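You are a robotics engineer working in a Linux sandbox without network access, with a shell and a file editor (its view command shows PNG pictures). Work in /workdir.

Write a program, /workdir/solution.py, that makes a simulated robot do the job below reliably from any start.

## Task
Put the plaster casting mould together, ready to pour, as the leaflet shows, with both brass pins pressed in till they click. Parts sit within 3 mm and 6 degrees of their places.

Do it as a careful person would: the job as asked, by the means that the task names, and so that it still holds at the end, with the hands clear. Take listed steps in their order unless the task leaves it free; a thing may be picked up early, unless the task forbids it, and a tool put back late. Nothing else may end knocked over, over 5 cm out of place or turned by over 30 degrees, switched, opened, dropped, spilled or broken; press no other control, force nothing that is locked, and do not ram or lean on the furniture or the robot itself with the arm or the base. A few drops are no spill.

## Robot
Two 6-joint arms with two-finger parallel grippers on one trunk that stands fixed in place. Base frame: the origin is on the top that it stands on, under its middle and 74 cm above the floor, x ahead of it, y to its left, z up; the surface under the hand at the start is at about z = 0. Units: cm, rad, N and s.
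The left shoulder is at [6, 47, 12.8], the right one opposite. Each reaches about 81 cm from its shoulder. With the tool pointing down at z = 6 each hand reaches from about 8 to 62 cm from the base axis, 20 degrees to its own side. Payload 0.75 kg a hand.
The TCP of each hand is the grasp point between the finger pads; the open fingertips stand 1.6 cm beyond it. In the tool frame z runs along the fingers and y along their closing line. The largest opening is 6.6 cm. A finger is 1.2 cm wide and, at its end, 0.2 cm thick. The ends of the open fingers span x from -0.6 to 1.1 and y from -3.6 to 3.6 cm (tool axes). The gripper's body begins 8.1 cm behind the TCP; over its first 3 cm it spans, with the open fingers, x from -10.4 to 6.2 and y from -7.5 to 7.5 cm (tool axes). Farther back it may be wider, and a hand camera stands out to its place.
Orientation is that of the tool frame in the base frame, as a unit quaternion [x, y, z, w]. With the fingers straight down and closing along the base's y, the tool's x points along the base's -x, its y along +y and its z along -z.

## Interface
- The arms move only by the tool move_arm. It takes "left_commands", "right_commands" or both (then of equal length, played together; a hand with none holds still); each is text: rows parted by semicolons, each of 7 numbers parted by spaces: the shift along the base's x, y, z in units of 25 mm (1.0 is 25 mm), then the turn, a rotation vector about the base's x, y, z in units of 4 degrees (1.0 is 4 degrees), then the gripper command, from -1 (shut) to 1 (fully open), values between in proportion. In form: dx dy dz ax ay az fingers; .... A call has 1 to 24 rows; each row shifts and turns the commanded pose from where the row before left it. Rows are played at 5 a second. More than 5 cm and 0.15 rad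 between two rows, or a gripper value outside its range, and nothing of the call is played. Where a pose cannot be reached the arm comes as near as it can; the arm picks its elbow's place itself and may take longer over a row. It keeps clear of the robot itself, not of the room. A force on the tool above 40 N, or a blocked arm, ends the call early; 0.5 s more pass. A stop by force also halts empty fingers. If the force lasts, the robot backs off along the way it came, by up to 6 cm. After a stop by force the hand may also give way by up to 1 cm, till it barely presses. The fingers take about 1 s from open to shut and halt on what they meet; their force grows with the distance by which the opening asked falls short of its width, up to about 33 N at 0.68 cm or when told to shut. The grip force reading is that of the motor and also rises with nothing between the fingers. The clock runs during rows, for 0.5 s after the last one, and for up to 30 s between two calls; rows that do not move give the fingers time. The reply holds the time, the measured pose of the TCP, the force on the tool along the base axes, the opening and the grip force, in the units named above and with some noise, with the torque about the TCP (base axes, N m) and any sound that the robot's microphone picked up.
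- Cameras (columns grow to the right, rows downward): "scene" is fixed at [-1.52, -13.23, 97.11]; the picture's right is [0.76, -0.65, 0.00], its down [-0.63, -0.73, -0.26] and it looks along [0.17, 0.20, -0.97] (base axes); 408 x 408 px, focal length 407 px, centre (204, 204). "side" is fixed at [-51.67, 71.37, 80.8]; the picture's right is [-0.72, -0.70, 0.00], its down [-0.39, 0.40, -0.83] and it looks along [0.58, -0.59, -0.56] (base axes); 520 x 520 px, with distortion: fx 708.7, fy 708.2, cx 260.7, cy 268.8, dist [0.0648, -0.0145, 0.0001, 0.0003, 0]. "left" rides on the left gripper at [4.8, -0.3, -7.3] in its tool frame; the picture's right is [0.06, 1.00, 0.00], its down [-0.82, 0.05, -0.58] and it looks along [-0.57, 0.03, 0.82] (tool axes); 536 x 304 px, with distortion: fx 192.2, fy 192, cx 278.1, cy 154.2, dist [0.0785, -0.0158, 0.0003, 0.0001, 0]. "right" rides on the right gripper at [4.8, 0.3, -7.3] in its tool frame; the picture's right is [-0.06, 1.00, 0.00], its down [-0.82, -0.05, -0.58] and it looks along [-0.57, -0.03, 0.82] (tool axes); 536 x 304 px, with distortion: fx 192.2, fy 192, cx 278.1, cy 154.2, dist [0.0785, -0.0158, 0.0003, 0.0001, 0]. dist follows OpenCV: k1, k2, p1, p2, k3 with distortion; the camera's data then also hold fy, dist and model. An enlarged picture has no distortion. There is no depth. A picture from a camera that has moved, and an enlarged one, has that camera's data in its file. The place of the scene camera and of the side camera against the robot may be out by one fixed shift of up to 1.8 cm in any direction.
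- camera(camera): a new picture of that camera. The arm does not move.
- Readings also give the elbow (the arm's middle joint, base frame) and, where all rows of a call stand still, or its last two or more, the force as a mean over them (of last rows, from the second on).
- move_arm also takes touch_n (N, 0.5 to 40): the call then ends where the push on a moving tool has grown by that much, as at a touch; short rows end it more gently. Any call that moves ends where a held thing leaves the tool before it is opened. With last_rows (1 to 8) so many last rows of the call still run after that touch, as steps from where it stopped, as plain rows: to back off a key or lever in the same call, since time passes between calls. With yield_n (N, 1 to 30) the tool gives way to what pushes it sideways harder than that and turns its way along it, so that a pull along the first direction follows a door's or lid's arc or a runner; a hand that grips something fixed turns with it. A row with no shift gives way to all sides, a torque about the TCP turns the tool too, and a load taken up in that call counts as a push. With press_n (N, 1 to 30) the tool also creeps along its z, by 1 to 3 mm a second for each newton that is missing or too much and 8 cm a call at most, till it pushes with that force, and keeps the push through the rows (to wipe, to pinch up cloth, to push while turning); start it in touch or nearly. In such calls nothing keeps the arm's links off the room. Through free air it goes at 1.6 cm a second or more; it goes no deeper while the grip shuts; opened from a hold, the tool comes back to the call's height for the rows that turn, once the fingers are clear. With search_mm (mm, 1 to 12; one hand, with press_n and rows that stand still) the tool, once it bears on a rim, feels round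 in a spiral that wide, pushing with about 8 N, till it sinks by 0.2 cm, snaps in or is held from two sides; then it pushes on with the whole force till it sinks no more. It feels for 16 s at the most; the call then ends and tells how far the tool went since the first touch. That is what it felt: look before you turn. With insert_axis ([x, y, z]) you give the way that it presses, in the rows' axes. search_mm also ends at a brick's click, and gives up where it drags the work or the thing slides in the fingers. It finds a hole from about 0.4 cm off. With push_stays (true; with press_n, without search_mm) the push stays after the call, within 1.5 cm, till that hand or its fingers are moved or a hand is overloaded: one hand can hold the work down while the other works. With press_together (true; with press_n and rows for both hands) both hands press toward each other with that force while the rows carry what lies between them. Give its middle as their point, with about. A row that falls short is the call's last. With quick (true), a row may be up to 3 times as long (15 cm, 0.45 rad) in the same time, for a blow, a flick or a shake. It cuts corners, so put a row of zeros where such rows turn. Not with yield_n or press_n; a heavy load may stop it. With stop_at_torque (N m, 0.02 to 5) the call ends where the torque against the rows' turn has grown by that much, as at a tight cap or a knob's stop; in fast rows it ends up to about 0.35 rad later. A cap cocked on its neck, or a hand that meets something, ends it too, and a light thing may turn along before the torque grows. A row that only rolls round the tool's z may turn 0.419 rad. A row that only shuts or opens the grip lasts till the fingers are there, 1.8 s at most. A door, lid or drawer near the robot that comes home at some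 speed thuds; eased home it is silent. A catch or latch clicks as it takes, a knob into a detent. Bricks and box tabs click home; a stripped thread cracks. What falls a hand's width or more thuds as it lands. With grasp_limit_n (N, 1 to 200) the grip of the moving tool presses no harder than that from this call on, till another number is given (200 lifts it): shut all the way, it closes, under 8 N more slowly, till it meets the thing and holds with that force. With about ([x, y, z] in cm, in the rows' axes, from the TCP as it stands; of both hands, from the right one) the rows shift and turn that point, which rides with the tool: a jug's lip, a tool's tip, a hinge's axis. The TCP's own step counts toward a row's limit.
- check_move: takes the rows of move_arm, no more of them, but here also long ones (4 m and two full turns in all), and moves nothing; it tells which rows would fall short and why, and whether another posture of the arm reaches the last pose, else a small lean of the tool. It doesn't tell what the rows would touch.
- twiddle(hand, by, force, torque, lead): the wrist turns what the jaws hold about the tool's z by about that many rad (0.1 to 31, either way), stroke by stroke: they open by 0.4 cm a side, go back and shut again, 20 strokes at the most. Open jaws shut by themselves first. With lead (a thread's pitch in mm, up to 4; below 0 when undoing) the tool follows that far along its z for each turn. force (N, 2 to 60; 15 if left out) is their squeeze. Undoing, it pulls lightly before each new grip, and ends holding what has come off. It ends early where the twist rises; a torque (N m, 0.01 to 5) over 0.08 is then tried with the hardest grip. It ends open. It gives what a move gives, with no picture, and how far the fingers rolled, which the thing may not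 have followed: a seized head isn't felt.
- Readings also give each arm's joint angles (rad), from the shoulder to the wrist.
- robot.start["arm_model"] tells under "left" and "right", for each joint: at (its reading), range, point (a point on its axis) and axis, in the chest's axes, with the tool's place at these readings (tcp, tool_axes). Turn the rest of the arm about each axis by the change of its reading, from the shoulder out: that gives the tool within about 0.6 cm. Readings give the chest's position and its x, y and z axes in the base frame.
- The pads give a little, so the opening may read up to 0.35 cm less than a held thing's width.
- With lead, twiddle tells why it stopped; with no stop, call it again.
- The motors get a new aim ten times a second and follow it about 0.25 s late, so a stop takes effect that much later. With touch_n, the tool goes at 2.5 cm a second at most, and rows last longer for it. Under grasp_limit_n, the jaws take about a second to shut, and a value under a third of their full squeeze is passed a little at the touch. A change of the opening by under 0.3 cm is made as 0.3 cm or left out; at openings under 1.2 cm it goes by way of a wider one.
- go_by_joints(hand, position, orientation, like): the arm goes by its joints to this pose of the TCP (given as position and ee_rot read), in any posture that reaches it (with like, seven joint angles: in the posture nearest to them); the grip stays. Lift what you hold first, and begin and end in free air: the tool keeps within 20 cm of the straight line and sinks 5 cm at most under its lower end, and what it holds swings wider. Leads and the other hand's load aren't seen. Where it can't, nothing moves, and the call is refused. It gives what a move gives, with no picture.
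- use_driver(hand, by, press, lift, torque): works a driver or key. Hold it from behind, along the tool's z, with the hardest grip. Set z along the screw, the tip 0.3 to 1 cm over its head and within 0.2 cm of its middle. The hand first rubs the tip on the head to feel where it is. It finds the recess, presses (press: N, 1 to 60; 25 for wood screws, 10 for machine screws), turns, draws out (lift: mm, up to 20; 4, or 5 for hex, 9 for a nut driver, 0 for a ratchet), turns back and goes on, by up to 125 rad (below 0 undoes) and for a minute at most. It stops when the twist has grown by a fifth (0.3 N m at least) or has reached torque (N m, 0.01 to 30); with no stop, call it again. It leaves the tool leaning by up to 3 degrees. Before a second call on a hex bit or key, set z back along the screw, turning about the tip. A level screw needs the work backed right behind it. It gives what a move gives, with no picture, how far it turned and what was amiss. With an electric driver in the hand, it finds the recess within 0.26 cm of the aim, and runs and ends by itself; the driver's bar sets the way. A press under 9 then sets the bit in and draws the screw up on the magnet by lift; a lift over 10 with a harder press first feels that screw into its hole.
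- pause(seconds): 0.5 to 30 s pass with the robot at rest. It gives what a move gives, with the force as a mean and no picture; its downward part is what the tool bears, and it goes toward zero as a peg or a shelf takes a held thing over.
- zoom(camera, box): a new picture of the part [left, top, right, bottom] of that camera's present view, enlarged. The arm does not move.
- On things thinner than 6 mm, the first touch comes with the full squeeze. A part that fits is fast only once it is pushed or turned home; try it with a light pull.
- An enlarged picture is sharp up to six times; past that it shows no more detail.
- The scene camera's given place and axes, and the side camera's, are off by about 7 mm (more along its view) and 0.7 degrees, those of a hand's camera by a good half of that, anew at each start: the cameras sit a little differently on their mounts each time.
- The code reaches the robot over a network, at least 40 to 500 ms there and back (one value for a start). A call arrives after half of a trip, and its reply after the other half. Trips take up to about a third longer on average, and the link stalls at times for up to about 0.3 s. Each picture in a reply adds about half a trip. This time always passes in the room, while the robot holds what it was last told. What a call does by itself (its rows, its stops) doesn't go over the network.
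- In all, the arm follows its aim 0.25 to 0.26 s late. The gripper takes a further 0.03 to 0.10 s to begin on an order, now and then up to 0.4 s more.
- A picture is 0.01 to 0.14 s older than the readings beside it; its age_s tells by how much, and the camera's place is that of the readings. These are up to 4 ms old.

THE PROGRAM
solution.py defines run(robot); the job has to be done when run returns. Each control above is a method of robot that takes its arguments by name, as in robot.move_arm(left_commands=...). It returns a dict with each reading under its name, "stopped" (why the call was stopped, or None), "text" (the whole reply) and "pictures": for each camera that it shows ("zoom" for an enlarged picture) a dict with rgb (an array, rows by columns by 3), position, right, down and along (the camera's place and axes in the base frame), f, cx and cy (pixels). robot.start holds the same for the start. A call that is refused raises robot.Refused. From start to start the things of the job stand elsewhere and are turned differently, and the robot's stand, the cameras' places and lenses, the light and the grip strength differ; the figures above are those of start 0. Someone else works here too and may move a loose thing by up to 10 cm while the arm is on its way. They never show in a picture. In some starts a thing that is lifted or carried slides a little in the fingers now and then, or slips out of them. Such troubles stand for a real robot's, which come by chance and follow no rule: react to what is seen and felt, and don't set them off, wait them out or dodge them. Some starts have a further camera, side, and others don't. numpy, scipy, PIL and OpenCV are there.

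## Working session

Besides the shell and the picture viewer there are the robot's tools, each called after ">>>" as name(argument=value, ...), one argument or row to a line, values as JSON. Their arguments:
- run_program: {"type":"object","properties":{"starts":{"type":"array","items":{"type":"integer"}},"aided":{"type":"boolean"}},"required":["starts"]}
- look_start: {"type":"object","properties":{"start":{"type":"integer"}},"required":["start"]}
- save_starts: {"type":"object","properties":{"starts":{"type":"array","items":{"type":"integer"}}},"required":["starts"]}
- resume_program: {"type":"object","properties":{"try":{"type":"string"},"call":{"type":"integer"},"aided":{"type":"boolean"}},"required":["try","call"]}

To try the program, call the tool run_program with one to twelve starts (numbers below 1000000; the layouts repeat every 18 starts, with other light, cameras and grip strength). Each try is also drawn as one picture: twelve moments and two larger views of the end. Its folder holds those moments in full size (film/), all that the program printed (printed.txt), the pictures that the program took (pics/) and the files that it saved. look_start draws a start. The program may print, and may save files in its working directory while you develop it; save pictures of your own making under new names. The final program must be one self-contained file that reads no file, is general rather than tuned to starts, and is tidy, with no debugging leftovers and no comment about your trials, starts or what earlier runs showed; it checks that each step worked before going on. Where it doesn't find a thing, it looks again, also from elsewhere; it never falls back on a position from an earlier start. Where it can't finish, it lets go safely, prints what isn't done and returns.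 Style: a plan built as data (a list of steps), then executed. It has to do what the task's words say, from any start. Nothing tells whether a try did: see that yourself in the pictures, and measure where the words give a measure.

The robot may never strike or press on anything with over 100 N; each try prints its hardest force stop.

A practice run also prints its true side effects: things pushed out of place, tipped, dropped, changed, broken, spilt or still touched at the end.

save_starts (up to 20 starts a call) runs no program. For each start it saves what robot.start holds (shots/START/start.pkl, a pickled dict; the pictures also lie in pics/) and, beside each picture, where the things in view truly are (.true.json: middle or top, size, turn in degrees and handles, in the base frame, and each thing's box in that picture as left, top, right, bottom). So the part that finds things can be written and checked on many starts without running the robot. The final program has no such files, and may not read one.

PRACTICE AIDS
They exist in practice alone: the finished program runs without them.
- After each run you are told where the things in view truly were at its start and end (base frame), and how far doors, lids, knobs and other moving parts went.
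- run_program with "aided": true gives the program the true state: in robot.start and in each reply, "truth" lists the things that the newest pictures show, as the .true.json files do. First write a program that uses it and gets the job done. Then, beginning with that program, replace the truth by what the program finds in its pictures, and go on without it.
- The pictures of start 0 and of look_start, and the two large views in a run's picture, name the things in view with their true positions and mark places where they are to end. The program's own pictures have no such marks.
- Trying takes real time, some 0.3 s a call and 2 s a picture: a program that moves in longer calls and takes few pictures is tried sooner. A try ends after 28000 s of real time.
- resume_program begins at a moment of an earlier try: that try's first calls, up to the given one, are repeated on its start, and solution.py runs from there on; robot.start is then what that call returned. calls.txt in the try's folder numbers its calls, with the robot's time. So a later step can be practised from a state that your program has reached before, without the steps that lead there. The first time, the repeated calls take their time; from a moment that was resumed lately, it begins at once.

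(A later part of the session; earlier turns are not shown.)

```bash
cd /workdir && cat src/40_*.py
```

```text
# ------------------------------------------------------------------ what is known of where things are

class Trouble(Exception):
    """Something did not go as meant."""


class GiveUp(Exception):
    """Going on would do more harm than good."""


def carry_twist(pose):
    """The matrix that takes a twist in a frame's own axes to one about the origin."""
    rot = pose[:3, :3]
    return np.block([[rot, np.cross(pose[:3, 3], rot.T).T], [np.zeros((3, 3)), rot]])


class Belief:
    """One Kalman filter over the errors of all cameras, joints and things, six to a node."""

    def __init__(self):
        self.nodes, self.covariance = [], np.zeros((0, 0))

    def add(self, node, covariance):
        node.belief, node.slot = self, slice(6 * len(self.nodes), 6 * len(self.nodes) + 6)
        self.nodes.append(node)
        self.covariance = np.pad(self.covariance, (0, 6))
        self.covariance[node.slot, node.slot] = covariance
        return node

    def slopes(self, node, about, seen_from=None):
        """How the errors twist a node about a point, relative to another node or to the room."""
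        slopes = np.zeros((6, len(self.covariance)))
        for sign, link in ((1, node), (-1, seen_from)):
            while link is not None:
                slopes[:, link.slot] += sign * link.twists()
                link = link.parent
        return carry_twist(shift(-np.asarray(about))) @ slopes

    def doubt(self, slopes):
        return slopes @ self.covariance @ slopes.T

    def restate(self, node, slopes):
        """Let a node's errors be from now on these sums of the present ones."""
        change = np.eye(len(self.covariance))
        change[node.slot] = slopes
        self.covariance = change @ self.covariance @ change.T

    def absorb(self, slopes, before, mean, after):
        """Take in that a quantity, with covariance `before`, has turned out as `mean` with covariance `after`."""
        gain = self.covariance @ slopes.T @ np.linalg.inv(before)
        self.covariance -= gain @ (before - after) @ gain.T
        self.covariance = (self.covariance + self.covariance.T) / 2
        for node in self.nodes:
            node.correct(gain[node.slot] @ mean)

    @contextmanager
    def on_trial(self):
        """Take back all that has been learnt meanwhile if trouble shows it to be unsound."""
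        covariance, states = self.covariance.copy(), [(node, getattr(node, node.state)) for node in self.nodes]
        try:
            yield
        except Trouble:
            self.covariance = covariance
            for node, state in states:
                setattr(node, node.state, state)
            raise

    def measure(self, slopes, values, noise):
        noise = np.diag(np.broadcast_to(noise, len(values)) ** 2.0)
        self.absorb(slopes, self.doubt(slopes) + noise, values, np.zeros_like(noise))


class Node:
    """A frame whose pose is estimated, in the room or riding on a parent."""
    state = "local"

    def __init__(self, local, parent=None):
        self.local, self.parent = local, parent

    @property
    def pose(self):
        return self.local if self.parent is None else self.parent.pose @ self.local

    def twists(self):
        return carry_twist(self.pose)

    def correct(self, error):
        self.local = self.local @ twisted(error, np.zeros(3))

    def loosen(self, covariance, at):
        """Allow that it has moved by a twist about the origin of frame `at`, in that frame's axes."""
        into = carry_twist(inverse(self.pose) @ at)
        self.belief.covariance[self.slot, self.slot] += into @ covariance @ into.T

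    def ride_on(self, parent):
        pose = self.pose
        self.belief.restate(self, carry_twist(inverse(pose)) @ self.belief.slopes(self, np.zeros(3), parent))
        self.parent, self.local = parent, pose if parent is None else inverse(parent.pose) @ pose

    def displace(self, motion):
        """Move the frame by a known motion in its own axes."""
        self.belief.restate(self, carry_twist(inverse(motion)) @ np.eye(len(self.belief.covariance))[self.slot])
        self.local = self.local @ motion


# ------------------------------------------------------------------ the arms

JOINT_AXES = (2, 1, 1, 2, 1, 2)
JOINT_STEPS = np.array([(0, 0, 0), (0, 0, 0), (5.955, 0, 30), (0, 0, 20), (0, 0, 10), (0, 0, 20)])
JOINT_RANGE = np.array([(-1.05, 1.32), (-1.2, 1.15), (0.5, 2.95), (-2.95, 2.95), (0.28, 2.12), (-2.97, 2.97)])
PARKED = np.array([-0.45, 0.0, 1.2, 0.0, 1.94, -0.45])
PLAY = np.array([5, 11, 7, 1.6, 1.6, 3]) * 1e-3
SAG = np.array([0, -15, -9, 0, 0, 0]) * 1e-3
STIFFNESS = np.array([70, 220, 200, 35, 70, 10]) * 100.0


class Arm:
    """An arm with soft joints. `q` is what its motors read, `aim` what they are told, `offsets` their errors.

    `leads` tells how far its aim must lead each joint before it moves, backward and forward.
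    """
    state, parent = "offsets", None

    def __init__(self, robot, name):
        self.robot, self.name = robot, name
        side = 1 if name == "right" else -1
        self.signs = np.array([side, 1, 1, side, 1, side])
        self.shoulder = np.array([6, -47 * side, 12.8])
        self.offsets, self.leads, self.ways = np.zeros(6), SAG + np.outer((-1, 1), PLAY), np.zeros(6)
        self.jaws, self.held, self.grasp, self.clicked, self.calibrated = 1.0, None, None, False, False
        self.astray, self.failures, self.outlooks = False, [], []
        self.read(robot.start)
        self.aim = self.q

    def frames(self, q):
        """The frame after each joint; the last one is the tool's."""
        angles = q * self.signs
        frames, pose = [], shift(self.shoulder)
        for k, axis in enumerate(JOINT_AXES):
            step = np.tile(shift(JOINT_STEPS[k]), angles.shape[:-1] + (1, 1))
            a, b = (axis + 1) % 3, (axis + 2) % 3
            step[..., a, a] = step[..., b, b] = np.cos(angles[..., k])
            step[..., b, a] = np.sin(angles[..., k])
            step[..., a, b] = -step[..., b, a]
            pose = pose @ step
            frames.append(pose)
        return frames

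    def solve(self, poses):
        """The joint angles that put the tool at poses."""
        wrist = poses[..., :3, 3] - 20 * poses[..., :3, 2] - self.shoulder
        upper, crook = np.hypot(5.955, 30), np.arctan2(5.955, 30)
        bend = np.arccos(np.clip((np.sum(wrist ** 2, -1) - upper ** 2 - 900) / (60 * upper), -1, 1))
        lean = (np.arctan2(np.hypot(wrist[..., 0], wrist[..., 1]), wrist[..., 2])
                - np.arctan2(30 * np.sin(bend), upper + 30 * np.cos(bend)))
        q = np.zeros(poses.shape[:-2] + (6,))
        q[..., 0] = np.arctan2(wrist[..., 1], wrist[..., 0]) * self.signs[0]
        q[..., 1], q[..., 2] = lean - crook, bend + crook
        rot = inverse(self.frames(q)[2]) @ poses
        q[..., 3] = np.arctan2(rot[..., 1, 2], rot[..., 0, 2]) * self.signs[3]
        q[..., 4] = np.arccos(np.clip(rot[..., 2, 2], -1, 1))
        q[..., 5] = np.arctan2(rot[..., 2, 1], -rot[..., 2, 0]) * self.signs[5]
        return q

    def readings_at(self, poses):
        return self.solve(poses) - self.offsets

    def pose_at(self, q):
        return self.frames(q + self.offsets)[5]

    @property
    def pose(self):
        return self.pose_at(self.q)

    def twists(self):
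        frames = self.frames(self.q + self.offsets)
        return np.array([carry_twist(f)[:, 3 + axis] for f, axis in zip(frames, JOINT_AXES)]).T * self.signs

    def correct(self, error):
        self.offsets = self.offsets + error

    def loosen(self, angles):
        self.belief.covariance[self.slot, self.slot] += np.diag(np.broadcast_to(angles, 6) ** 2)

    def fingers(self, shapes):
        return [(shape, self.pose @ shift(0, side * self.width / 2, 0)) for shape, side in zip(shapes, SIDES)]

    def read(self, reply):
        pose = self.frames(np.delete(reply[f"{self.name}_joint angles"], 2))[5]
        pose[:3, 3] = reply[f"{self.name}_position"]
        self.q, self.width = self.solve(pose), reply[f"{self.name}_gripper_width"]
        self.force = np.array(reply.get(f"{self.name}_mean force", reply[f"{self.name}_ft_force"]))
        self.clicked |= any(sound in reply["text"] for sound in ("click", "snap"))

    def send(self, aims, rest=2):
        """Play a row for each of the joint aims, then some that stand still."""
        aims = np.array([self.aim, *aims])
        aims = np.vstack([aims, np.tile(aims[-1], (rest, 1))])
        self.loosen(np.sqrt(np.abs(np.diff(aims, axis=0)).sum()) * np.array([4, 4, 4, 8, 8, 8]) * 1e-4)
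        while len(aims) > 1:
            poses = self.frames(aims[:25])[5]
            rows = np.c_[np.diff(poses[:, :3, 3], axis=0) / 2.5, rotvec_of(poses[1:] @ inverse(poses[:-1])) / (4 * DEG)]
            text = ";".join(" ".join(f"{value:.5f}" for value in (*row, self.jaws)) for row in rows)
            reply = self.robot.move_arm(**{f"{self.name}_commands": text})
            self.read(reply)
            self.aim, aims = aims[len(rows)], aims[24:]
            if reply["stopped"] or np.abs(self.aim - self.q).max() > 0.25:
                self.aim, self.astray = self.q, True
                raise Trouble(f"the {self.name} arm was stopped: {reply['stopped'] or 'it fell short'}")

    def paced(self, corners, pace):
        """Joint angles, one set a row, along straight legs between corners, starting and ending gently."""
        fine = np.vstack([np.linspace(a, b, 20) for a, b in zip(corners[:-1], corners[1:])])
        poses = self.frames(fine)[5]
        lengths = np.max([np.linalg.norm(np.diff(poses[:, :3, 3], axis=0), axis=1) / 3.2,
                          np.linalg.norm(rotvec_of(poses[1:] @ inverse(poses[:-1])), axis=1) / 0.1,
                          np.abs(np.diff(fine, axis=0)).max(1) / 0.12], axis=0)
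        covered = np.r_[0, np.cumsum(lengths)] / pace
        rows = np.arange(int(covered[-1]) + 1 + 2 * (covered[-1] > 1))
        shares = np.cumsum(np.minimum(np.minimum(rows + 1, len(rows) - rows), 3))
        return np.array([np.interp(shares / shares[-1] * covered[-1], covered, joint) for joint in fine.T]).T

    def follow(self, corners, pace=1.0):
        """Pass through joint readings in free air, and learn from the end how far the aims must lead."""
        start, anchor, ways, aims = self.q, self.q, np.zeros(6), []
        for q in self.paced([start, *corners], pace):
            going = np.abs(q - anchor) > 0.0007
            ways, anchor = np.where(going, np.sign(q - anchor), ways), np.where(going, q, anchor)
            aims.append(q + self.lead(ways))
        self.send(aims)
        error, went = self.aim - self.q - self.lead(ways), self.q - start
        if np.abs(went).max() > 0.15:
            self.leads += error * (ways != 0)
        else:
            self.leads += [ways < 0, ways > 0] * np.where(went * ways > 0.001, 0.6, 1.0) * error
        play = np.clip((self.leads[1] - self.leads[0]) / 2, 0.3 * PLAY, 2 * PLAY)
        self.leads = np.clip(self.leads.mean(0), SAG - 0.03, SAG + 0.03) + np.outer((-1, 1), play)
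        self.ways = np.where(ways != 0, ways, self.ways)

    def lead(self, ways):
        """By how much the aims must lead the joints to move them in these directions, or to leave them at rest."""
        return np.select([ways < 0, ways > 0], self.leads, np.clip(self.aim - self.q, *self.leads))

    def glide(self, pose, pace=0.5):
        """Move the tool along a straight line."""
        start = self.pose
        shares = np.linspace(0, 1, 2 + int(gap(start, pose)[0]))[1:]
        corners = self.readings_at(np.array([blend(start, pose, share) for share in shares]))
        if np.abs(np.diff([self.q, *corners], axis=0)).max() > 0.5 or posture_room(corners).min() < -0.04:
            raise Trouble(f"the {self.name} arm cannot go straight there")
        self.follow(corners, pace)

    def slopes_at(self, point):
        """How each joint shifts and turns a point that rides on the tool."""
        return carry_twist(shift(-moved(self.pose, point))) @ self.twists()

    def settle(self, pose, within, point=TIP):
        """Bring the tool to a pose, trimming with as few joints as will do, since each that moves may overshoot."""
        if gap(pose, self.pose)[0] > 0.3 or gap(pose, self.pose)[1] > 0.03:
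            self.glide(pose)
        weights = 1 / np.array([within, within, 1.5 * within, *[0.008 + within / 15] * 3])
        for _ in range(8):
            miss = weights * np.r_[moved(pose, point) - moved(self.pose, point), rotvec_of(pose @ inverse(self.pose))]
            if miss @ miss < 1.5:
                return
            slopes, used = weights[:, None] * self.slopes_at(point), grid(*[(0, 1)] * 6)[1:]
            steps = np.linalg.pinv(slopes * used[:, None]) @ miss
            risks = used * np.where(steps * self.ways > 0, 0.0006, 0.0016) * np.linalg.norm(slopes, axis=0)
            misses = np.sum((steps @ slopes.T - miss) ** 2 + risks ** 2, axis=1)
            if misses.min() > 0.9 * miss @ miss:
                return
            self.follow([self.q + steps[misses.argmin()]])

    def push(self, way, depth, limit, point=TIP):
        """Go along a direction by `depth`, or till a click, or till a force of `limit` gets the tool no farther.

        Tells how far it went, and leaves the arm at ease.
        """
        start, first, gone, force, self.clicked = self.pose, self.q, 0.0, 0.0, False
        ways = self.readings_at(shift(min(depth, 1.0) * way) @ start) - first
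        lead = self.lead(ways * (np.abs(ways) > 0.001))
        while gone < depth - 0.07 and force <= limit and not self.clicked and np.linalg.norm(self.force) < 34:
            ahead = self.readings_at(shift(min(gone + 0.22, depth) * way) @ start)
            self.send([ahead + lead + force * way @ self.slopes_at(point)[:3] / STIFFNESS])
            before, gone = gone, way @ (moved(self.pose, point) - moved(start, point))
            force = max(force + 3.0 * (gone - before < 0.06) - 3.0 * (gone - before > 0.3), 0.0)
        if force:
            self.send(self.paced([self.aim, self.q + self.leads.mean(0)], 0.5))
        return gone

    def set_jaws(self, opening):
        jaws = 2 * min(opening, WIDEST) / WIDEST - 1
        if abs(jaws - self.jaws) > 0.01:
            self.jaws = jaws
            self.send([], rest=4)

    def take_over(self, rise):
        """Rise by the joints, so that their aims are known from here on."""
        aim = np.clip(self.readings_at(shift(0, 0, rise) @ self.pose), *JOINT_RANGE.T)
        pose = self.frames(aim)[5]
        self.read(self.robot.go_by_joints(hand=self.name, position=pose[:3, 3].tolist(),
                                          orientation=Rotation.from_matrix(pose[:3, :3]).as_quat().tolist(),
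                                          like=np.insert(aim, 2, 0).tolist()))
        self.aim, self.astray, self.leads = aim, False, SAG + np.outer((-1, 1), PLAY)


def posture_room(q):
    """How far each posture is from the nearest end of a joint's working range."""
    return np.minimum(q - JOINT_RANGE[:, 0], JOINT_RANGE[:, 1] - q).min(-1)
```

```bash
cd /workdir && cat src/50_*.py
```

```text
# ------------------------------------------------------------------ the lie of the table

CELL = 0.25
MAP_X, MAP_Y = np.arange(-20, 95, CELL), np.arange(-80, 80, CELL)
MAP_POINTS = grid(MAP_X, MAP_Y).reshape(len(MAP_X), len(MAP_Y), 2)
WORK_AREA = np.array([(-7, -56), (78, 50)])
POLE = Shape([lathe([(4.5, 0), (4.5, 9)], sides=16),
              np.vstack([ring(2.6, 9, sides=12), ring(3.2, 70, (-14, 0), sides=12)])], step=5)
PEDESTAL = Shape([lathe([(10.5, 0), (10.5, 2.2)], sides=16), lathe([(6.5, 0), (6.5, 17)], sides=16)], step=5)
LEAFLET_STAND = Shape([[(x, y, z) for x in (-21, 21) for y, z in ((-9.65, 0), (-9.65, 0.5), (5.4, 26.5), (9.7, 0))]],
                      step=5)
CLOTH_TINT = ((-2.0, -0.15), (-1.0, 2.0))


def map_cells(points):
    return tuple(np.clip(np.rint((points[..., k] - axis[0]) / CELL).astype(int), 0, len(axis) - 1)
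                 for k, axis in enumerate((MAP_X, MAP_Y)))


def raise_heights(heights, shape, pose):
    for solid, planes in zip(shape.solids, shape.planes):
        rows, cols = map_cells(moved(pose, solid))
        part = np.s_[rows.min():rows.max() + 1, cols.min():cols.max() + 1]
        planes = planes @ inverse(pose)
        rise = np.where(np.abs(planes[:, 2]) < 1e-6, 1e-6, planes[:, 2])
        levels = (0.03 * (1 - rise ** 2) - planes[:, 3] - MAP_POINTS[part] @ planes[:, :2].T) / rise
        top, bottom = levels[..., rise > 0].min(-1), levels[..., rise < 0].max(-1)
        heights[part] = np.maximum(heights[part], np.where(top >= bottom, top, 0))


class Terrain:
    """A height map that tells how much room there is round points."""
    REACHES = np.array([-1, 0, 1, 2, 3, 4, 6, 8, 12, 16, 22, 30])

    def __init__(self, heights):
        self.heights = heights
        kernels = [cv2.getStructuringElement(form, (3, 3)) for form in (cv2.MORPH_CROSS, cv2.MORPH_RECT)]
        grown = itertools.accumulate(range(self.REACHES[-1]), lambda h, k: cv2.dilate(h, kernels[k % 2]),
                                     initial=heights)
        layers = [layer for k, layer in enumerate(grown) if k in self.REACHES]
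        self.layers = np.stack([cv2.erode(heights, kernels[0])] + layers, -1)
        self.least = np.r_[-np.inf, (self.REACHES[:-1] + 0.5) * CELL].astype(np.float32)

    def room(self, points):
        above = points[..., 2:].astype(np.float32) - self.layers[map_cells(points)]
        return np.maximum(above, self.least).min(-1)


# ------------------------------------------------------------------ the things on it, and the cameras

GOOD_MATCH, NO_MATCH = 0.42, 0.28
SEARCHES = {  # for the parts that have no colour of their own: ways to lie, likeliest first, and the match needed
    HALF: [([(down, ALL_ROUND) for down in (-Z, (0.2, 0, -1))], 0.44),
           ([(down, ALL_ROUND) for down in ((0.1, 0.2, -1), (0.1, -0.2, -1), (-0.2, 0, -1))], 0.44),
           (HALF.rests[1:], 0.58)],
    COLLAR: [(COLLAR.rests[:1], 0.5), ([((0.3, 0, -1), ALL_ROUND)], 0.5), (COLLAR.rests[1:], 0.65)]}


class Thing(Node):
    def __init__(self, kind, local, parent=None):
        super().__init__(local, parent)
        self.kind, self.goal, self.presses, self.clicked, self.doubted = kind, None, 0, False, False

    @property
    def middle(self):
        return moved(self.pose, self.kind.shape.centre)

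    @property
    def item(self):
        return self.kind.shape, self.pose

    def may_have_moved(self, shifts, turns):
        self.loosen(spread(shifts, turns), shift(self.middle))


class Camera(Node):
    def __init__(self, robot, name, arm=None):
        picture = robot.start["pictures"][name]
        self.robot, self.name, self.white = robot, name, None
        self.size, self.lens = np.array(picture["rgb"].shape[1::-1]), View.of(picture)
        self.mount = inverse(arm.pose) @ self.lens.pose if arm else self.lens.pose
        super().__init__(self.mount, arm)

    def current(self, view):
        view.pose, view.white = self.pose, self.white
        return view

    def picture(self):
        view = View.of(self.robot.camera(camera=self.name)["pictures"][self.name])
        if self.parent:
            self.parent.q = self.parent.solve(view.pose @ inverse(self.mount))
        return self.current(view)

    def close_up(self, point, reach):
        """A picture that shows at least `reach` round a point, enlarged unless the camera rides on a hand."""
        if self.parent:
            return self.picture()
        lens = self.current(self.lens)
        half = np.clip(reach * lens.pixels_per_cm(point), self.size[0] / 12, self.size.min() / 2 - 1)
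        middle = np.clip(lens.project(point) + (self.size - lens.size) / 2, half + 0.5, self.size - half - 0.5)
        reply = self.robot.zoom(camera=self.name, box=np.r_[middle - half, middle + half].tolist())
        return self.current(View.of(reply["pictures"]["zoom"]))

    def mosaic(self):
        """The whole work area in one sharp picture."""
        view = self.picture()
        detail = view.pixels_per_cm(np.r_[WORK_AREA.mean(0), 0])
        whole, side = view.cut((0, 0), view.size, 8.5 / detail), self.size[0] * detail / 8.5
        area = view.project(np.insert(grid(*np.linspace(*WORK_AREA, 20).T), 2, 0, axis=1))
        area = area[view.contains(area)]
        counts = np.ceil(np.ptp(area, axis=0) / side).astype(int)
        for pixel in grid(*map(np.linspace, area.min(0) + side / 2, area.max(0) - side / 2, counts)):
            if np.any(np.abs(area - pixel).max(1) < side / 2):
                spot = view.on_level(pixel, 0)
                whole.paste(self.close_up(spot, 0.52 * side / view.pixels_per_cm(spot)))
        return whole


class World:
    """All that is known of the things. `places` lists for each part where it belongs on the foot."""

    def __init__(self, robot, places):
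        self.belief, self.things, self.mirages, self.places = Belief(), [], [], places
        self.cloth = np.zeros(MAP_POINTS.shape[:2], np.float32)
        self.arms = [self.belief.add(Arm(robot, name), spread(0.012, 0.04)) for name in ("right", "left")]
        self.fixed = [self.belief.add(Camera(robot, name), spread(1.3, 0.012))
                      for name in ("scene", "side") if name in robot.start["pictures"]]
        for arm in self.arms:
            arm.camera = self.belief.add(Camera(robot, arm.name, arm), spread((0.25, 0.25, 0.5), 0.005))

    def all_of(self, kind):
        return [thing for thing in self.things if thing.kind is kind]

    @property
    def foot(self):
        return self.all_of(FOOT)[0]

    @property
    def board(self):
        return self.all_of(BOARD)[0]

    @property
    def is_calibrated(self):
        return any(arm.calibrated for arm in self.arms)

    def fixtures(self):
        return [(POLE, np.eye(4))] + [(PEDESTAL, shift(arm.shoulder * (1, 1, 0))) for arm in self.arms]

    def heights(self, without=()):
        heights = np.zeros_like(self.cloth)
        for thing in self.things:
            if thing not in without and thing.parent not in self.arms:
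                raise_heights(heights, LEAFLET_STAND if thing.kind is LEAFLET else thing.kind.shape, thing.pose)
            if thing.kind is BOARD:
                for *seat, radius in SEATS[PIN] + SEATS[FUNNEL]:
                    heights[np.linalg.norm(MAP_POINTS - moved(thing.pose, seat)[:2], axis=2) < radius] = seat[2]
        return heights

    def ground(self):
        """The heights of all that loose parts can lie on."""
        return self.heights([thing for thing in self.things if thing.kind not in (BOARD, FOOT) and not thing.goal])

    def obstacles(self, without=()):
        heights = np.maximum(self.heights(without), self.cloth)
        if not self.is_calibrated:
            heights = cv2.dilate(heights, np.ones((17, 17))) + 1.0
        for item in self.fixtures():
            raise_heights(heights, *item)
        return heights

    def screens(self, camera, without=()):
        """All that may stand in a camera's way."""
        screens = [(thing.kind.tinted, thing.pose, 0.0 if thing.kind in (BOARD, FOOT) else 0.04)
                   for thing in self.things if thing not in without]
        for arm in self.arms:
            frames = arm.frames(arm.q + arm.offsets)
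            screens += [(*item, 0.06) for item in arm.fingers(FINGERS) if arm not in without]
            if arm is not camera.parent:
                screens += [(PALM, frames[5], 0.3), (LINK, frames[1], 0.3), (LINK, frames[2], 0.3)]
        return screens + [(POLE, np.eye(4), 0.0)]

    # -------------------------------------------------------------- following things that are known

    def align(self, camera, view, node, items, screens, detail):
        """Lay items that ride on a node over a picture. Gives the motion, and what to tell the belief."""
        view = camera.current(view)
        edges = expected_edges(view, items, screens)
        if edges.weights.sum() < 25:
            return None, None
        about = edges.points.mean(0)
        slopes = self.belief.slopes(node, about, camera)
        doubt = self.belief.doubt(slopes) + spread(0.025, 0.003)
        found = register(view, items, doubt, about, screens, detail)
        return twisted(found.closest, about), (slopes, doubt, found.twist, found.covariance)

    def observe(self, camera, view, thing, enough=GOOD_MATCH):
        """Correct the belief by a picture of a thing. Tells whether it is there, or None if that cannot be told."""
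        screens = self.screens(camera, [thing])
        motion, news = self.align(camera, view, thing, [thing.item], screens, thing.kind.detail)
        if motion is None:
            return None
        score, seen = quality(view, thing.kind, motion @ thing.pose, screens)
        _, doubt, twist, _ = news
        if score < enough or twist @ np.linalg.solve(doubt, twist) > 40:
            return None if seen < 0.4 or NO_MATCH < score < enough else False
        self.belief.absorb(*news)
        if thing.kind is FOOT and seen > 0.5:
            on, _ = tint_spots(camera.current(view), *thing.item, screens)
            camera.white = np.median(sample(view.rgb, on[None])[0], axis=0).astype(np.float32)
        return True

    def refit(self, camera, view, thing, leeways, at, guesses=()):
        """Observe a thing that may have slid or tipped, or be at another guess, taking the least leeway that fits."""
        screens, known, options = self.screens(camera, [thing]), self.belief.covariance, []
        for (level, leeway), (rank, guess) in itertools.product(enumerate(leeways), enumerate([thing.local, *guesses])):
            thing.local, self.belief.covariance = guess, known.copy()
            thing.loosen(leeway, thing.pose @ at)
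            motion, news = self.align(camera, view, thing, [thing.item], screens, thing.kind.detail)
            sound = motion is not None and news[2] @ np.linalg.solve(news[1], news[2]) < 25
            score = quality(view, thing.kind, motion @ thing.pose, screens)[0] if sound else 0.0
            options.append((max(score, GOOD_MATCH) - 0.04 * level - 0.03 * (rank > 0), guess, self.belief.covariance))
        _, thing.local, self.belief.covariance = max(options, key=lambda option: option[0])
        return self.observe(camera, view, thing)

    def review(self, camera, view, without=()):
        """Observe all that a picture shows sharply. Gives the things that it shows not to be there."""
        return [thing for thing in self.things
                if thing not in without and thing.kind not in (LEAFLET, BOARD) and thing.parent not in self.arms
                and camera.current(view).pixels_per_cm(thing.middle) > 0.7 * thing.kind.detail
                and self.observe(camera, view, thing) is False]

    def share_seen(self, lens, pose, thing):
        """How much of a thing a camera would see from a pose."""
        view = View(lens.rgb, pose, lens.f, lens.centre)
        screens = [(*other.item, 0.0) for other in self.things if other is not thing] + [(POLE, np.eye(4), 0.0)]
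        return in_sight(view, moved(thing.pose, thing.kind.shape.inner), screens).mean()

    def observe_fingers(self, arm, view):
        blades, screens = arm.fingers(BLADES), []
        motion, news = self.align(arm.camera, view, arm, blades, screens, 8.0)
        if agreement(view, [(shape, motion @ pose) for shape, pose in blades])[0] > 0.6:
            self.belief.absorb(*news)

    def look(self, things, cameras):
        """Look at things with cameras. Tells for each whether it is where it is thought to be (None: unseen)."""
        verdicts = [[] for _ in things]
        for camera in cameras:
            points = np.vstack([moved(thing.pose, thing.kind.shape.inner) for thing in things])
            shown = in_sight(camera.current(camera.lens), points, self.screens(camera, things))
            if shown.mean() < 0.05:
                continue
            middle = (points.min(0) + points.max(0)) / 2
            view = camera.close_up(middle, np.linalg.norm(points - middle, axis=1).max() + 2)
            for thing, verdict in zip(things, verdicts):
                verdict.append(self.observe(camera, view, thing))
        return [True if True in verdict else False if False in verdict else None for verdict in verdicts]

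    def rest(self, thing):
        """Use that a thing rests on what is under it, and flat where it can."""
        kind = thing.kind
        ground = self.ground()
        down = -thing.pose[2, :3]
        if kind.is_round and abs(down[2]) < 0.99:
            thing.displace(turn(Z * np.arctan2(down[1], down[0])))
        tilt = levelling(kind, thing.pose)
        skin = np.vstack([kind.shape.corners, kind.shape.points])
        points = moved(turn(tilt, thing.middle) @ thing.pose, skin)
        levels = ground[map_cells(points[points[:, 2] < points[:, 2].min() + 0.15])]
        flat = np.ptp(levels) < 0.1 and np.linalg.norm(tilt) < (0.2 if kind.shape.radius < 3 else 0.08)
        if flat or not kind.grasps:
            height = {FOOT: BOARD_TOP, BOARD: 0}.get(kind, np.median(levels)) - points[:, 2].min()
            self.belief.measure(self.belief.slopes(thing, thing.middle)[2:5], np.r_[height, tilt[:2]],
                                (0.03, *[0.04 / kind.shape.radius] * 2))
        else:
            points = moved(thing.pose, skin)
            gaps = points[:, 2] - cv2.erode(ground, np.ones((3, 3)))[map_cells(points)]
            self.belief.measure(self.belief.slopes(thing, points[gaps.argmin()])[2:3], -gaps.min(keepdims=True), 0.4)

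    # -------------------------------------------------------------- finding things

    def missing(self):
        return [kind for kind, count in WANTED.items() if len(self.all_of(kind)) < count]

    def forget(self, thing):
        self.things = [other for other in self.things if thing not in (other, other.parent)]

    def is_free(self, kind, pose):
        """Whether a thing could be there without being in something that is known."""
        points = moved(pose, kind.shape.inner)
        solids = [(thing.kind.tinted, thing.pose, 0.0) for thing in self.things if thing.kind is not LEAFLET]
        solids += [(LEAFLET_STAND, thing.pose @ shift(0, 0, -1), -0.7) for thing in self.all_of(LEAFLET)]
        slack = 0.3 if self.is_calibrated else 2.5
        solids += [(shape, at @ shift(0, 0, -1.6 * slack), -slack) for shape, at in self.fixtures()]
        return kind not in PARTS or all(np.mean(shape.distance(moved(inverse(at), points)) < margin) < 0.25
                                        for shape, at, margin in solids)

    def ground_at(self, view, pixels):
        """Where the rays through pixels meet the mould, or else a level between the table's and the board's."""
        spots = view.on_level(pixels, 0.8)
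        if self.all_of(BOARD) and self.all_of(FOOT):
            mould = [thing for thing in self.things if thing.goal and thing.kind in (HALF, COLLAR)] + [self.foot]
            for level in np.arange(BOARD_TOP + FOOT_TOP, 18, 0.8):
                tops = view.on_level(pixels, level)
                for thing in mould:
                    hit = thing.kind.shape.distance(moved(inverse(thing.pose), tops - 0.4 * Z)) < 0
                    spots[hit] = tops[hit]
        return spots

    def candidates(self, camera, view, kind, rests):
        """Spots in a picture where a thing of some kind may lie, best first."""
        found, kept, screens = [], [], self.screens(camera, self.all_of(BOARD) + self.all_of(FOOT))
        spacing = view.f * (0.12 if kind is HALF else 0.2)
        for spot in self.ground_at(view, grid(*[np.arange(spacing / 3, n + spacing / 2, spacing) for n in view.size])):
            reach = 0.55 * spacing / view.pixels_per_cm(spot)
            near = np.all(np.abs(spot[:2] - np.clip(spot[:2], *WORK_AREA)) < reach)
            if kind in PARTS:
                near &= BOARD.shape.distance(moved(inverse(self.board.pose), spot[None]))[0] < reach + 16
            if near and (camera.parent is None or np.linalg.norm(spot - view.eye) < 45):
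                found += seek(view, kind, ways_to_lie(kind, rests, spot), reach, places=3)
        for _, pose in sorted(found, key=lambda entry: -entry[0]):
            under = np.r_[moved(pose, kind.shape.centre)[:2], moved(pose, kind.shape.corners)[:, 2].min()]
            spot = self.ground_at(view, view.project(under[None]))[0]
            pose = shift(spot - under) @ pose
            apart = all(np.linalg.norm(spot - other) > 0.7 * kind.shape.radius for other in kept)
            if apart and np.all(spot[:2] == np.clip(spot[:2], *WORK_AREA)) and self.is_free(kind, pose) \
                    and in_sight(view, moved(pose, kind.shape.inner), screens).mean() > 0.25:
                kept.append(spot)
                yield spot

    def adopt(self, camera, view, kind, pose, doubt):
        thing = self.belief.add(Thing(kind, pose), np.zeros((6, 6)))
        thing.ride_on(camera)
        self.belief.restate(thing, np.zeros((6, len(self.belief.covariance))))
        thing.ride_on(None)
        thing.may_have_moved(doubt, (kind.tilt / 2, kind.tilt / 2, 0.05))
        self.things.append(thing)
        self.observe(camera, view, thing)
        return thing

    def find_seated(self, camera, view, kind, poses):
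        """Add things that a picture shows at any of some exact poses."""
        screens = self.screens(camera)
        for pose in poses:
            middle = moved(pose, kind.shape.centre)
            if kind in self.missing() and all(np.linalg.norm(thing.middle - middle) > 1.5 for thing in self.all_of(kind)):
                pose = fitted_pose(view, kind, pose, spread(0.15, 0.03), screens, reach=5)
                score, seen = quality(view, kind, pose, screens)
                if score > 0.55 and seen > 0.3:
                    self.adopt(camera, view, kind, pose, 0.2)

    def find_leaflet(self, camera, view):
        """The leaflet stands behind the board and faces it."""
        tried = [self.board.pose @ shift(0, 29, 0) @ turn(Z * heading) for heading in np.arange(-25, 26, 2.5) * DEG]
        options = []
        for _, pose in seek(view, LEAFLET, tried, 20, places=3, poses=3):
            pose = fitted_pose(view, LEAFLET, pose, spread((1, 1, 0.05), (0.002, 0.002, 0.04)), reach=12)
            options.append((quality(view, LEAFLET, pose, self.screens(camera))[0], pose))
        score, pose = max(options, key=lambda option: option[0], default=(0.0, None))
        if score > NO_MATCH:
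            self.things.append(self.belief.add(Thing(LEAFLET, inverse(self.board.pose) @ pose, self.board),
                                               spread(0.5, 0.01)))

    def find(self, camera, view, kind):
        """Add the things of a kind that are missing, as far as a picture shows them."""
        if kind not in self.missing() or (kind not in (BOARD, FOOT) and {BOARD, FOOT} & set(self.missing())):
            return
        view = camera.current(view)
        if kind is LEAFLET:
            return self.find_leaflet(camera, view)
        if kind in PARTS:
            self.find_seated(camera, view, kind, [self.board.pose @ shift(seat[:3]) for seat in SEATS.get(kind, ())]
                             + [self.foot.pose @ place for owner, place in self.places if owner is kind])
        for rests, enough in SEARCHES.get(kind, [(kind.rests, 0.58 if kind in PARTS else 0.44)]):
            judged = []
            for spot in itertools.islice(self.candidates(camera, view, kind, rests), 7):
                if kind not in self.missing():
                    return
                if camera.parent is None and any(mirage.kind is kind and np.linalg.norm((mirage.middle - spot)[:2]) < 1.5
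                                                 for mirage in self.mirages):
                    continue
                screens = self.screens(camera, self.all_of(BOARD) + self.all_of(FOOT))
                score, pose = identify(view, kind, spot, rests, screens)
                if 0.42 < score < 0.72 and view.pixels_per_cm(spot) < 2 * kind.detail and camera.parent is None:
                    score, pose = identify(camera.close_up(spot, 2 * kind.shape.radius), kind, spot, rests, screens)
                if score > enough + 0.12 and self.is_free(kind, pose):
                    self.rest(self.adopt(camera, view, kind, pose, 1.0))
                elif score > enough:
                    judged.append((score, pose))
            for _, pose in sorted(judged, key=lambda entry: -entry[0]):
                if kind in self.missing() and self.is_free(kind, pose):
                    self.rest(self.adopt(camera, view, kind, pose, 1.0))
            if kind not in self.missing():
                return

    def map_cloth(self, camera, view):
        """Take each big patch of cloth colour for a heap."""
        points = np.insert(MAP_POINTS, 2, 1.5, axis=2)
        cloth = sample(camera.current(view).likeness(CLOTH_TINT), view.project(points)) > 0.5
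        for thing in self.all_of(CLAMP) + self.all_of(LEAFLET):
            cloth[cloth] = ~thing.kind.shape.hides(moved(inverse(thing.pose), view.eye),
                                                   moved(inverse(thing.pose), points[cloth] * (1, 1, 0.1)), grow=0.5)
        cloth = cv2.morphologyEx(cloth.astype(np.uint8), cv2.MORPH_OPEN, np.ones((3, 3)))
        cloth = cv2.morphologyEx(cloth, cv2.MORPH_CLOSE, cv2.getStructuringElement(cv2.MORPH_ELLIPSE, (17, 17)))
        _, labels, stats, _ = cv2.connectedComponentsWithStats(cloth)
        cloth[stats[labels, cv2.CC_STAT_AREA] * CELL ** 2 < 25] = 0
        self.cloth = np.minimum(2 * CELL * cv2.distanceTransform(cloth, cv2.DIST_L2, 3), 12)
```

```bash
cd /workdir && cat src/60_*.py
```

```text
# ------------------------------------------------------------------ choosing how to move

STAND_OFF, LIFT, RELAY_COST = 5.0, 4.0, 5.0
DOWN = turn(Y * np.pi)
ARM_BALLS = {1: np.array([(0, 0, 18, 3.6), (0, 0, 24, 3.6), (0, 0, 30, 3.6), (6, 0, 30, 3.8)]),
             2: np.array([(0, 0, z, 3.4) for z in (6, 12, 18, 24, 30)]), 5: PALM_BALLS}


@dataclass(eq=False)
class Step:
    """One part to fit, with its pose on the foot."""
    name: str
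    kind: Kind
    place: np.ndarray
    entry: float                # how far above its place it meets what takes it
    drops: tuple = (0.0,)       # the heights above its place from which it may be let go
    aside: tuple = (0, 0, 0)    # the side from which it comes in, to keep clear of its neighbours
    rests_on: Kind = FOOT
    press: float = 0.0          # the force with which it may be pressed home
    clicks: bool = False

    @property
    def rise(self):
        return self.entry + 1.8


@dataclass
class Goal:
    """Where a step's part is to go: halfway between its place and where the parts that bear it would have it."""
    step: Step
    foot: Thing
    bearers: list

    @property
    def pose(self):
        spot = self.step.place[:3, 3]
        slips = [moved(thing.local @ inverse(thing.goal.step.place), spot) - spot for thing in self.bearers]
        return self.foot.pose @ shift(np.mean(slips or [0 * spot], axis=0) * (0.5, 0.5, 0)) @ self.step.place


def raised(pose, height):
    return shift(0, 0, height) @ pose


def backed(pose, distance):
    return pose @ shift(0, 0, -distance)


def variants(kind):
    """The motions that leave a part looking the same."""
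    spins = np.arange(0, 360, 15) * DEG if kind.is_round else [0]
    return np.array([twin @ turn(Z * spin) for twin in kind.twins for spin in spins])


def crowding(room, wanted):
    return np.where(room > -0.15, np.maximum(1 - room / wanted, 0) ** 2, np.inf)


class Space:
    """The room that an arm has among the things as they lie. A cost is infinite where a move cannot be made.

    `slack` lets the joints pass their working ranges by a little, for a part that is in the hand already.
    """

    def __init__(self, arm, terrain, slack=0.0):
        self.arm, self.terrain, self.slack = arm, terrain, slack

    def rooms(self, q, openings):
        """The least room round the fingers, and round the rest of the arm, in each posture."""
        frames = self.arm.frames(q + self.arm.offsets)
        finger = FINGER_POINTS + np.multiply.outer(openings / 2, Y)[..., None, :]
        fingers = moved(frames[5], np.concatenate([finger, finger * (1, -1, 1)], -2))
        body = [(self.terrain.room(moved(frames[k], balls[:, :3])) - balls[:, 3]).min(-1)
                for k, balls in ARM_BALLS.items()]
        return self.terrain.room(fingers + TIP_LEEWAY).min(-1), np.min(body, axis=0)

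    def rate(self, stages):
        """The cost of passing through stages, each a stack of tool poses with the openings of the fingers."""
        cost = np.where(stages[0][0][..., 2, 2] < 0.2, 0.0, np.inf)
        postures = np.zeros((len(stages), *cost.shape, 6))
        for q, (poses, _) in zip(postures, stages):
            live = np.isfinite(cost)
            q[live] = self.arm.readings_at(poses[live])
            sound = (posture_room(q) > -self.slack) & (np.abs(q - postures[0]).max(-1) < 1)
            cost[~sound] = np.inf
        for q, (_, openings) in zip(postures, stages):
            live = np.isfinite(cost)
            fingers, body = self.rooms(q[live], np.broadcast_to(openings, cost.shape)[live])
            cost[live] = np.maximum(cost[live], 5 * crowding(fingers, 0.55) + 6 * crowding(body, 1.8))
        return cost + np.max(strain(postures), axis=0)

    def rate_handling(self, tools, widths, openings, rise):
        """The cost of coming along the fingers to tool poses, shutting and rising; or of the reverse."""
        return self.rate([(backed(tools, back), openings) for back in (0, 1.5, 3, STAND_OFF)]
                         + [(raised(tools, up), widths) for up in (rise / 2, rise)])

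    def rate_grasps(self, kind, grasps, poses, rise=LIFT):
        """The cost of handling a part at poses, for each of its variants and each grasp."""
        tools = (poses[..., None, :, :] @ variants(kind))[..., None, :, :] @ np.array([g.pose for g in grasps])
        widths, openings = np.array([(g.width, g.opening) for g in grasps]).T
        repeats = sum(3 * np.exp(-np.sum((tools - failed)[..., :3, :] ** 2 * (3, 3, 3, 0.2), axis=(-1, -2)))
                      for failed in self.arm.failures)
        return self.rate_handling(tools, widths, openings, rise) + 0.4 * np.maximum(-tools[..., 2, 0], 0) + repeats

    def rate_goal(self, kind, grasps, goal):
        """The same at a goal, for each height from which the part is let go."""
        return np.array([self.rate_grasps(kind, grasps, raised(goal.pose, drop), goal.step.rise - drop) + 0.8 * drop
                         for drop in goal.step.drops])

    def viewpoints(self, point, distance):
        """Tool poses from which the hand's camera has a point before it, with their costs."""
        ahead = moved(self.arm.camera.local, distance * unit((0, -0.3, 1)))
        poses = np.array([shift(point) @ turn(Z * heading) @ turn(Y * lean) @ DOWN @ shift(-ahead)
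                          for heading, lean in grid(np.arange(0, 360, 20), np.arange(-20, 61, 20)) * DEG])
        return poses, self.rate([(poses, WIDEST), (raised(poses, -2.5), WIDEST)])

    def least_room(self, q):
        arm = self.arm
        fingers, body = self.rooms(q, np.array(arm.width))
        if arm.held is None:
            return np.minimum(fingers, body)
        skin = arm.held.kind.shape.points
        load = moved(arm.pose_at(q), moved(arm.held.local, skin[::1 + len(skin) // 80]))
        return np.min([fingers, body, self.terrain.room(load).min(-1)], axis=0)

    def route(self, goal):
        """Joint readings to pass through on a clear way to a posture, with as wide a berth as can be had."""
        arm, dice, ends = self.arm, np.random.default_rng(0), np.array([self.arm.q, goal])
        poses, rooms = arm.pose_at(ends), self.least_room(ends)
        higher = arm.readings_at(np.vstack([raised(poses, up) for up in (3, 7, 13)]))
        anchors = np.vstack([ends, higher[posture_room(higher) > 0]])
        a, b = dice.choice(anchors, (2, 240))
        strays = dice.normal((0, -0.7, -0.4, 0, 0, 0), (1, 1, 1, 0.5, 1, 0.5), a.shape) * dice.uniform(0, 0.5, (240, 1))
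        stations = np.clip(a + (b - a) * np.clip(dice.uniform(-0.4, 1.4, a.shape), 0, 1) + strays, *JOINT_RANGE.T)

        def is_clear(q):
            away = np.linalg.norm(arm.pose_at(q)[:, None, :3, 3] - poses[:, :3, 3], axis=2)
            wanted = np.min(np.minimum(rooms, 0.7 * rooms) - 0.1 + 0.07 * berth * away, axis=1)
            return self.least_room(q) >= np.minimum(wanted, berth)

        for berth in (2.4, 1.4, 0.7):
            inner = np.vstack([anchors[2:], stations])
            path = shortest_path(np.vstack([ends, inner[is_clear(inner)]]), is_clear)
            if path is not None:
                return path
        raise Trouble(f"the {arm.name} arm has no clear way")


def shortest_path(stations, is_clear):
    """The stations to pass from the first to the second, trying straight legs between them as they are needed."""
    lengths = np.linalg.norm((stations[:, None] - stations) * (1, 1, 1, 0.4, 0.5, 0.2), axis=2)
    lengths, tried = (lengths + 0.1) ** 1.1, set()
    for _ in range(600):
        distances, toward = dijkstra(lengths, indices=1, return_predecessors=True)
        if np.isinf(distances[0]):
            break
        path = [0]
        while path[-1] != 1:
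            path.append(toward[path[-1]])
        for i, j in set(zip(path[:-1], path[1:])) - tried:
            tried.add((i, j))
            a, b = stations[[i, j]]
            if not is_clear(np.linspace(a, b, 2 + int(30 * np.abs(b - a).max()))).all():
                lengths[i, j] = lengths[j, i] = np.inf
        if np.isfinite(lengths[path[:-1], path[1:]]).all():
            return stations[path[1:]]
    return None


def strain(q):
    """The cost of postures near the ends of the joints' ranges, stretched far, or with a straight wrist."""
    return (2.5 * crowding(posture_room(q), 0.06) + 1.5 * np.maximum(1 - (q[..., 2] - 0.5) / 0.5, 0) ** 2
            + 1.5 * np.maximum(1 - (q[..., 4] - 0.28) / 0.4, 0) ** 2)


def best_index(costs):
    return np.unravel_index(np.argmin(costs), costs.shape)


@dataclass
class Transfer:
    """One carry of a part: by which arm and grasp, on which variant of it, and to which stop if not to its place."""
    cost: float
    thing: Thing
    arm: Arm
    variant: np.ndarray
    grasp: Grasp
    stop: np.ndarray


def resting_places(world, thing, rests=None):
    """Poses on free parts of the board, spread over it, where a part can be set down between two carries."""
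    kind, board = thing.kind, world.board
    reach = np.linalg.norm(np.ptp(kind.shape.corners, axis=0)[:2]) / 2
    spots = grid(np.arange(-33, 34, 1.5), np.arange(-12, 13, 1.5), [BOARD_TOP])
    spots = moved(board.pose, spots[np.all(np.abs(spots[:, :2]) < np.array([33, 12]) - 0.7 * reach, axis=1)])
    taken = (world.obstacles([thing]) > BOARD_TOP + 0.4).astype(np.uint8)
    room = CELL * cv2.distanceTransform(1 - taken, cv2.DIST_L2, 3)[map_cells(spots)] - reach
    chosen = []
    while len(chosen) < 12 and room.max() > 0.8:
        chosen.append(spots[room.argmax()])
        room[np.linalg.norm(spots - chosen[-1], axis=1) < 5] = 0
    return np.array([shift(spot) @ pose for spot in chosen
                     for pose in resting_poses(kind, rests or kind.rests[:kind.steady], 30 * DEG)]).reshape(-1, 4, 4)


def plan_transfer(world, thing, goal, by_relay):
    """The best next carry of a part toward its goal: straight there, or by way of the board."""
    kind, terrain = thing.kind, Terrain(world.obstacles([thing]))
    spaces, flaws = [Space(arm, terrain) for arm in world.arms], np.array([g.cost for g in kind.grasps])
    take = np.array([space.rate_grasps(kind, kind.grasps, thing.pose) for space in spaces]) + flaws
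    give = np.array([space.rate_goal(kind, kind.grasps, goal).min(axis=(0, 1)) for space in spaces])
    onward, stops = give, resting_places(world, thing) if by_relay else []
    if len(stops):
        there = np.array([space.rate_grasps(kind, kind.grasps, stops).min(1) for space in spaces])
        for _ in range(2):
            via = there + RELAY_COST + (there + flaws + onward[:, None]).min(axis=(0, 2))[:, None]
            onward = np.minimum(give, via.min(1))
    total = take + onward[:, None]
    hand, variant, grasp = best_index(total)
    stop = stops[via[hand, :, grasp].argmin()] if onward[hand, grasp] < give[hand, grasp] else None
    return Transfer(total.min(), thing, world.arms[hand], variants(kind)[variant], kind.grasps[grasp], stop)
```

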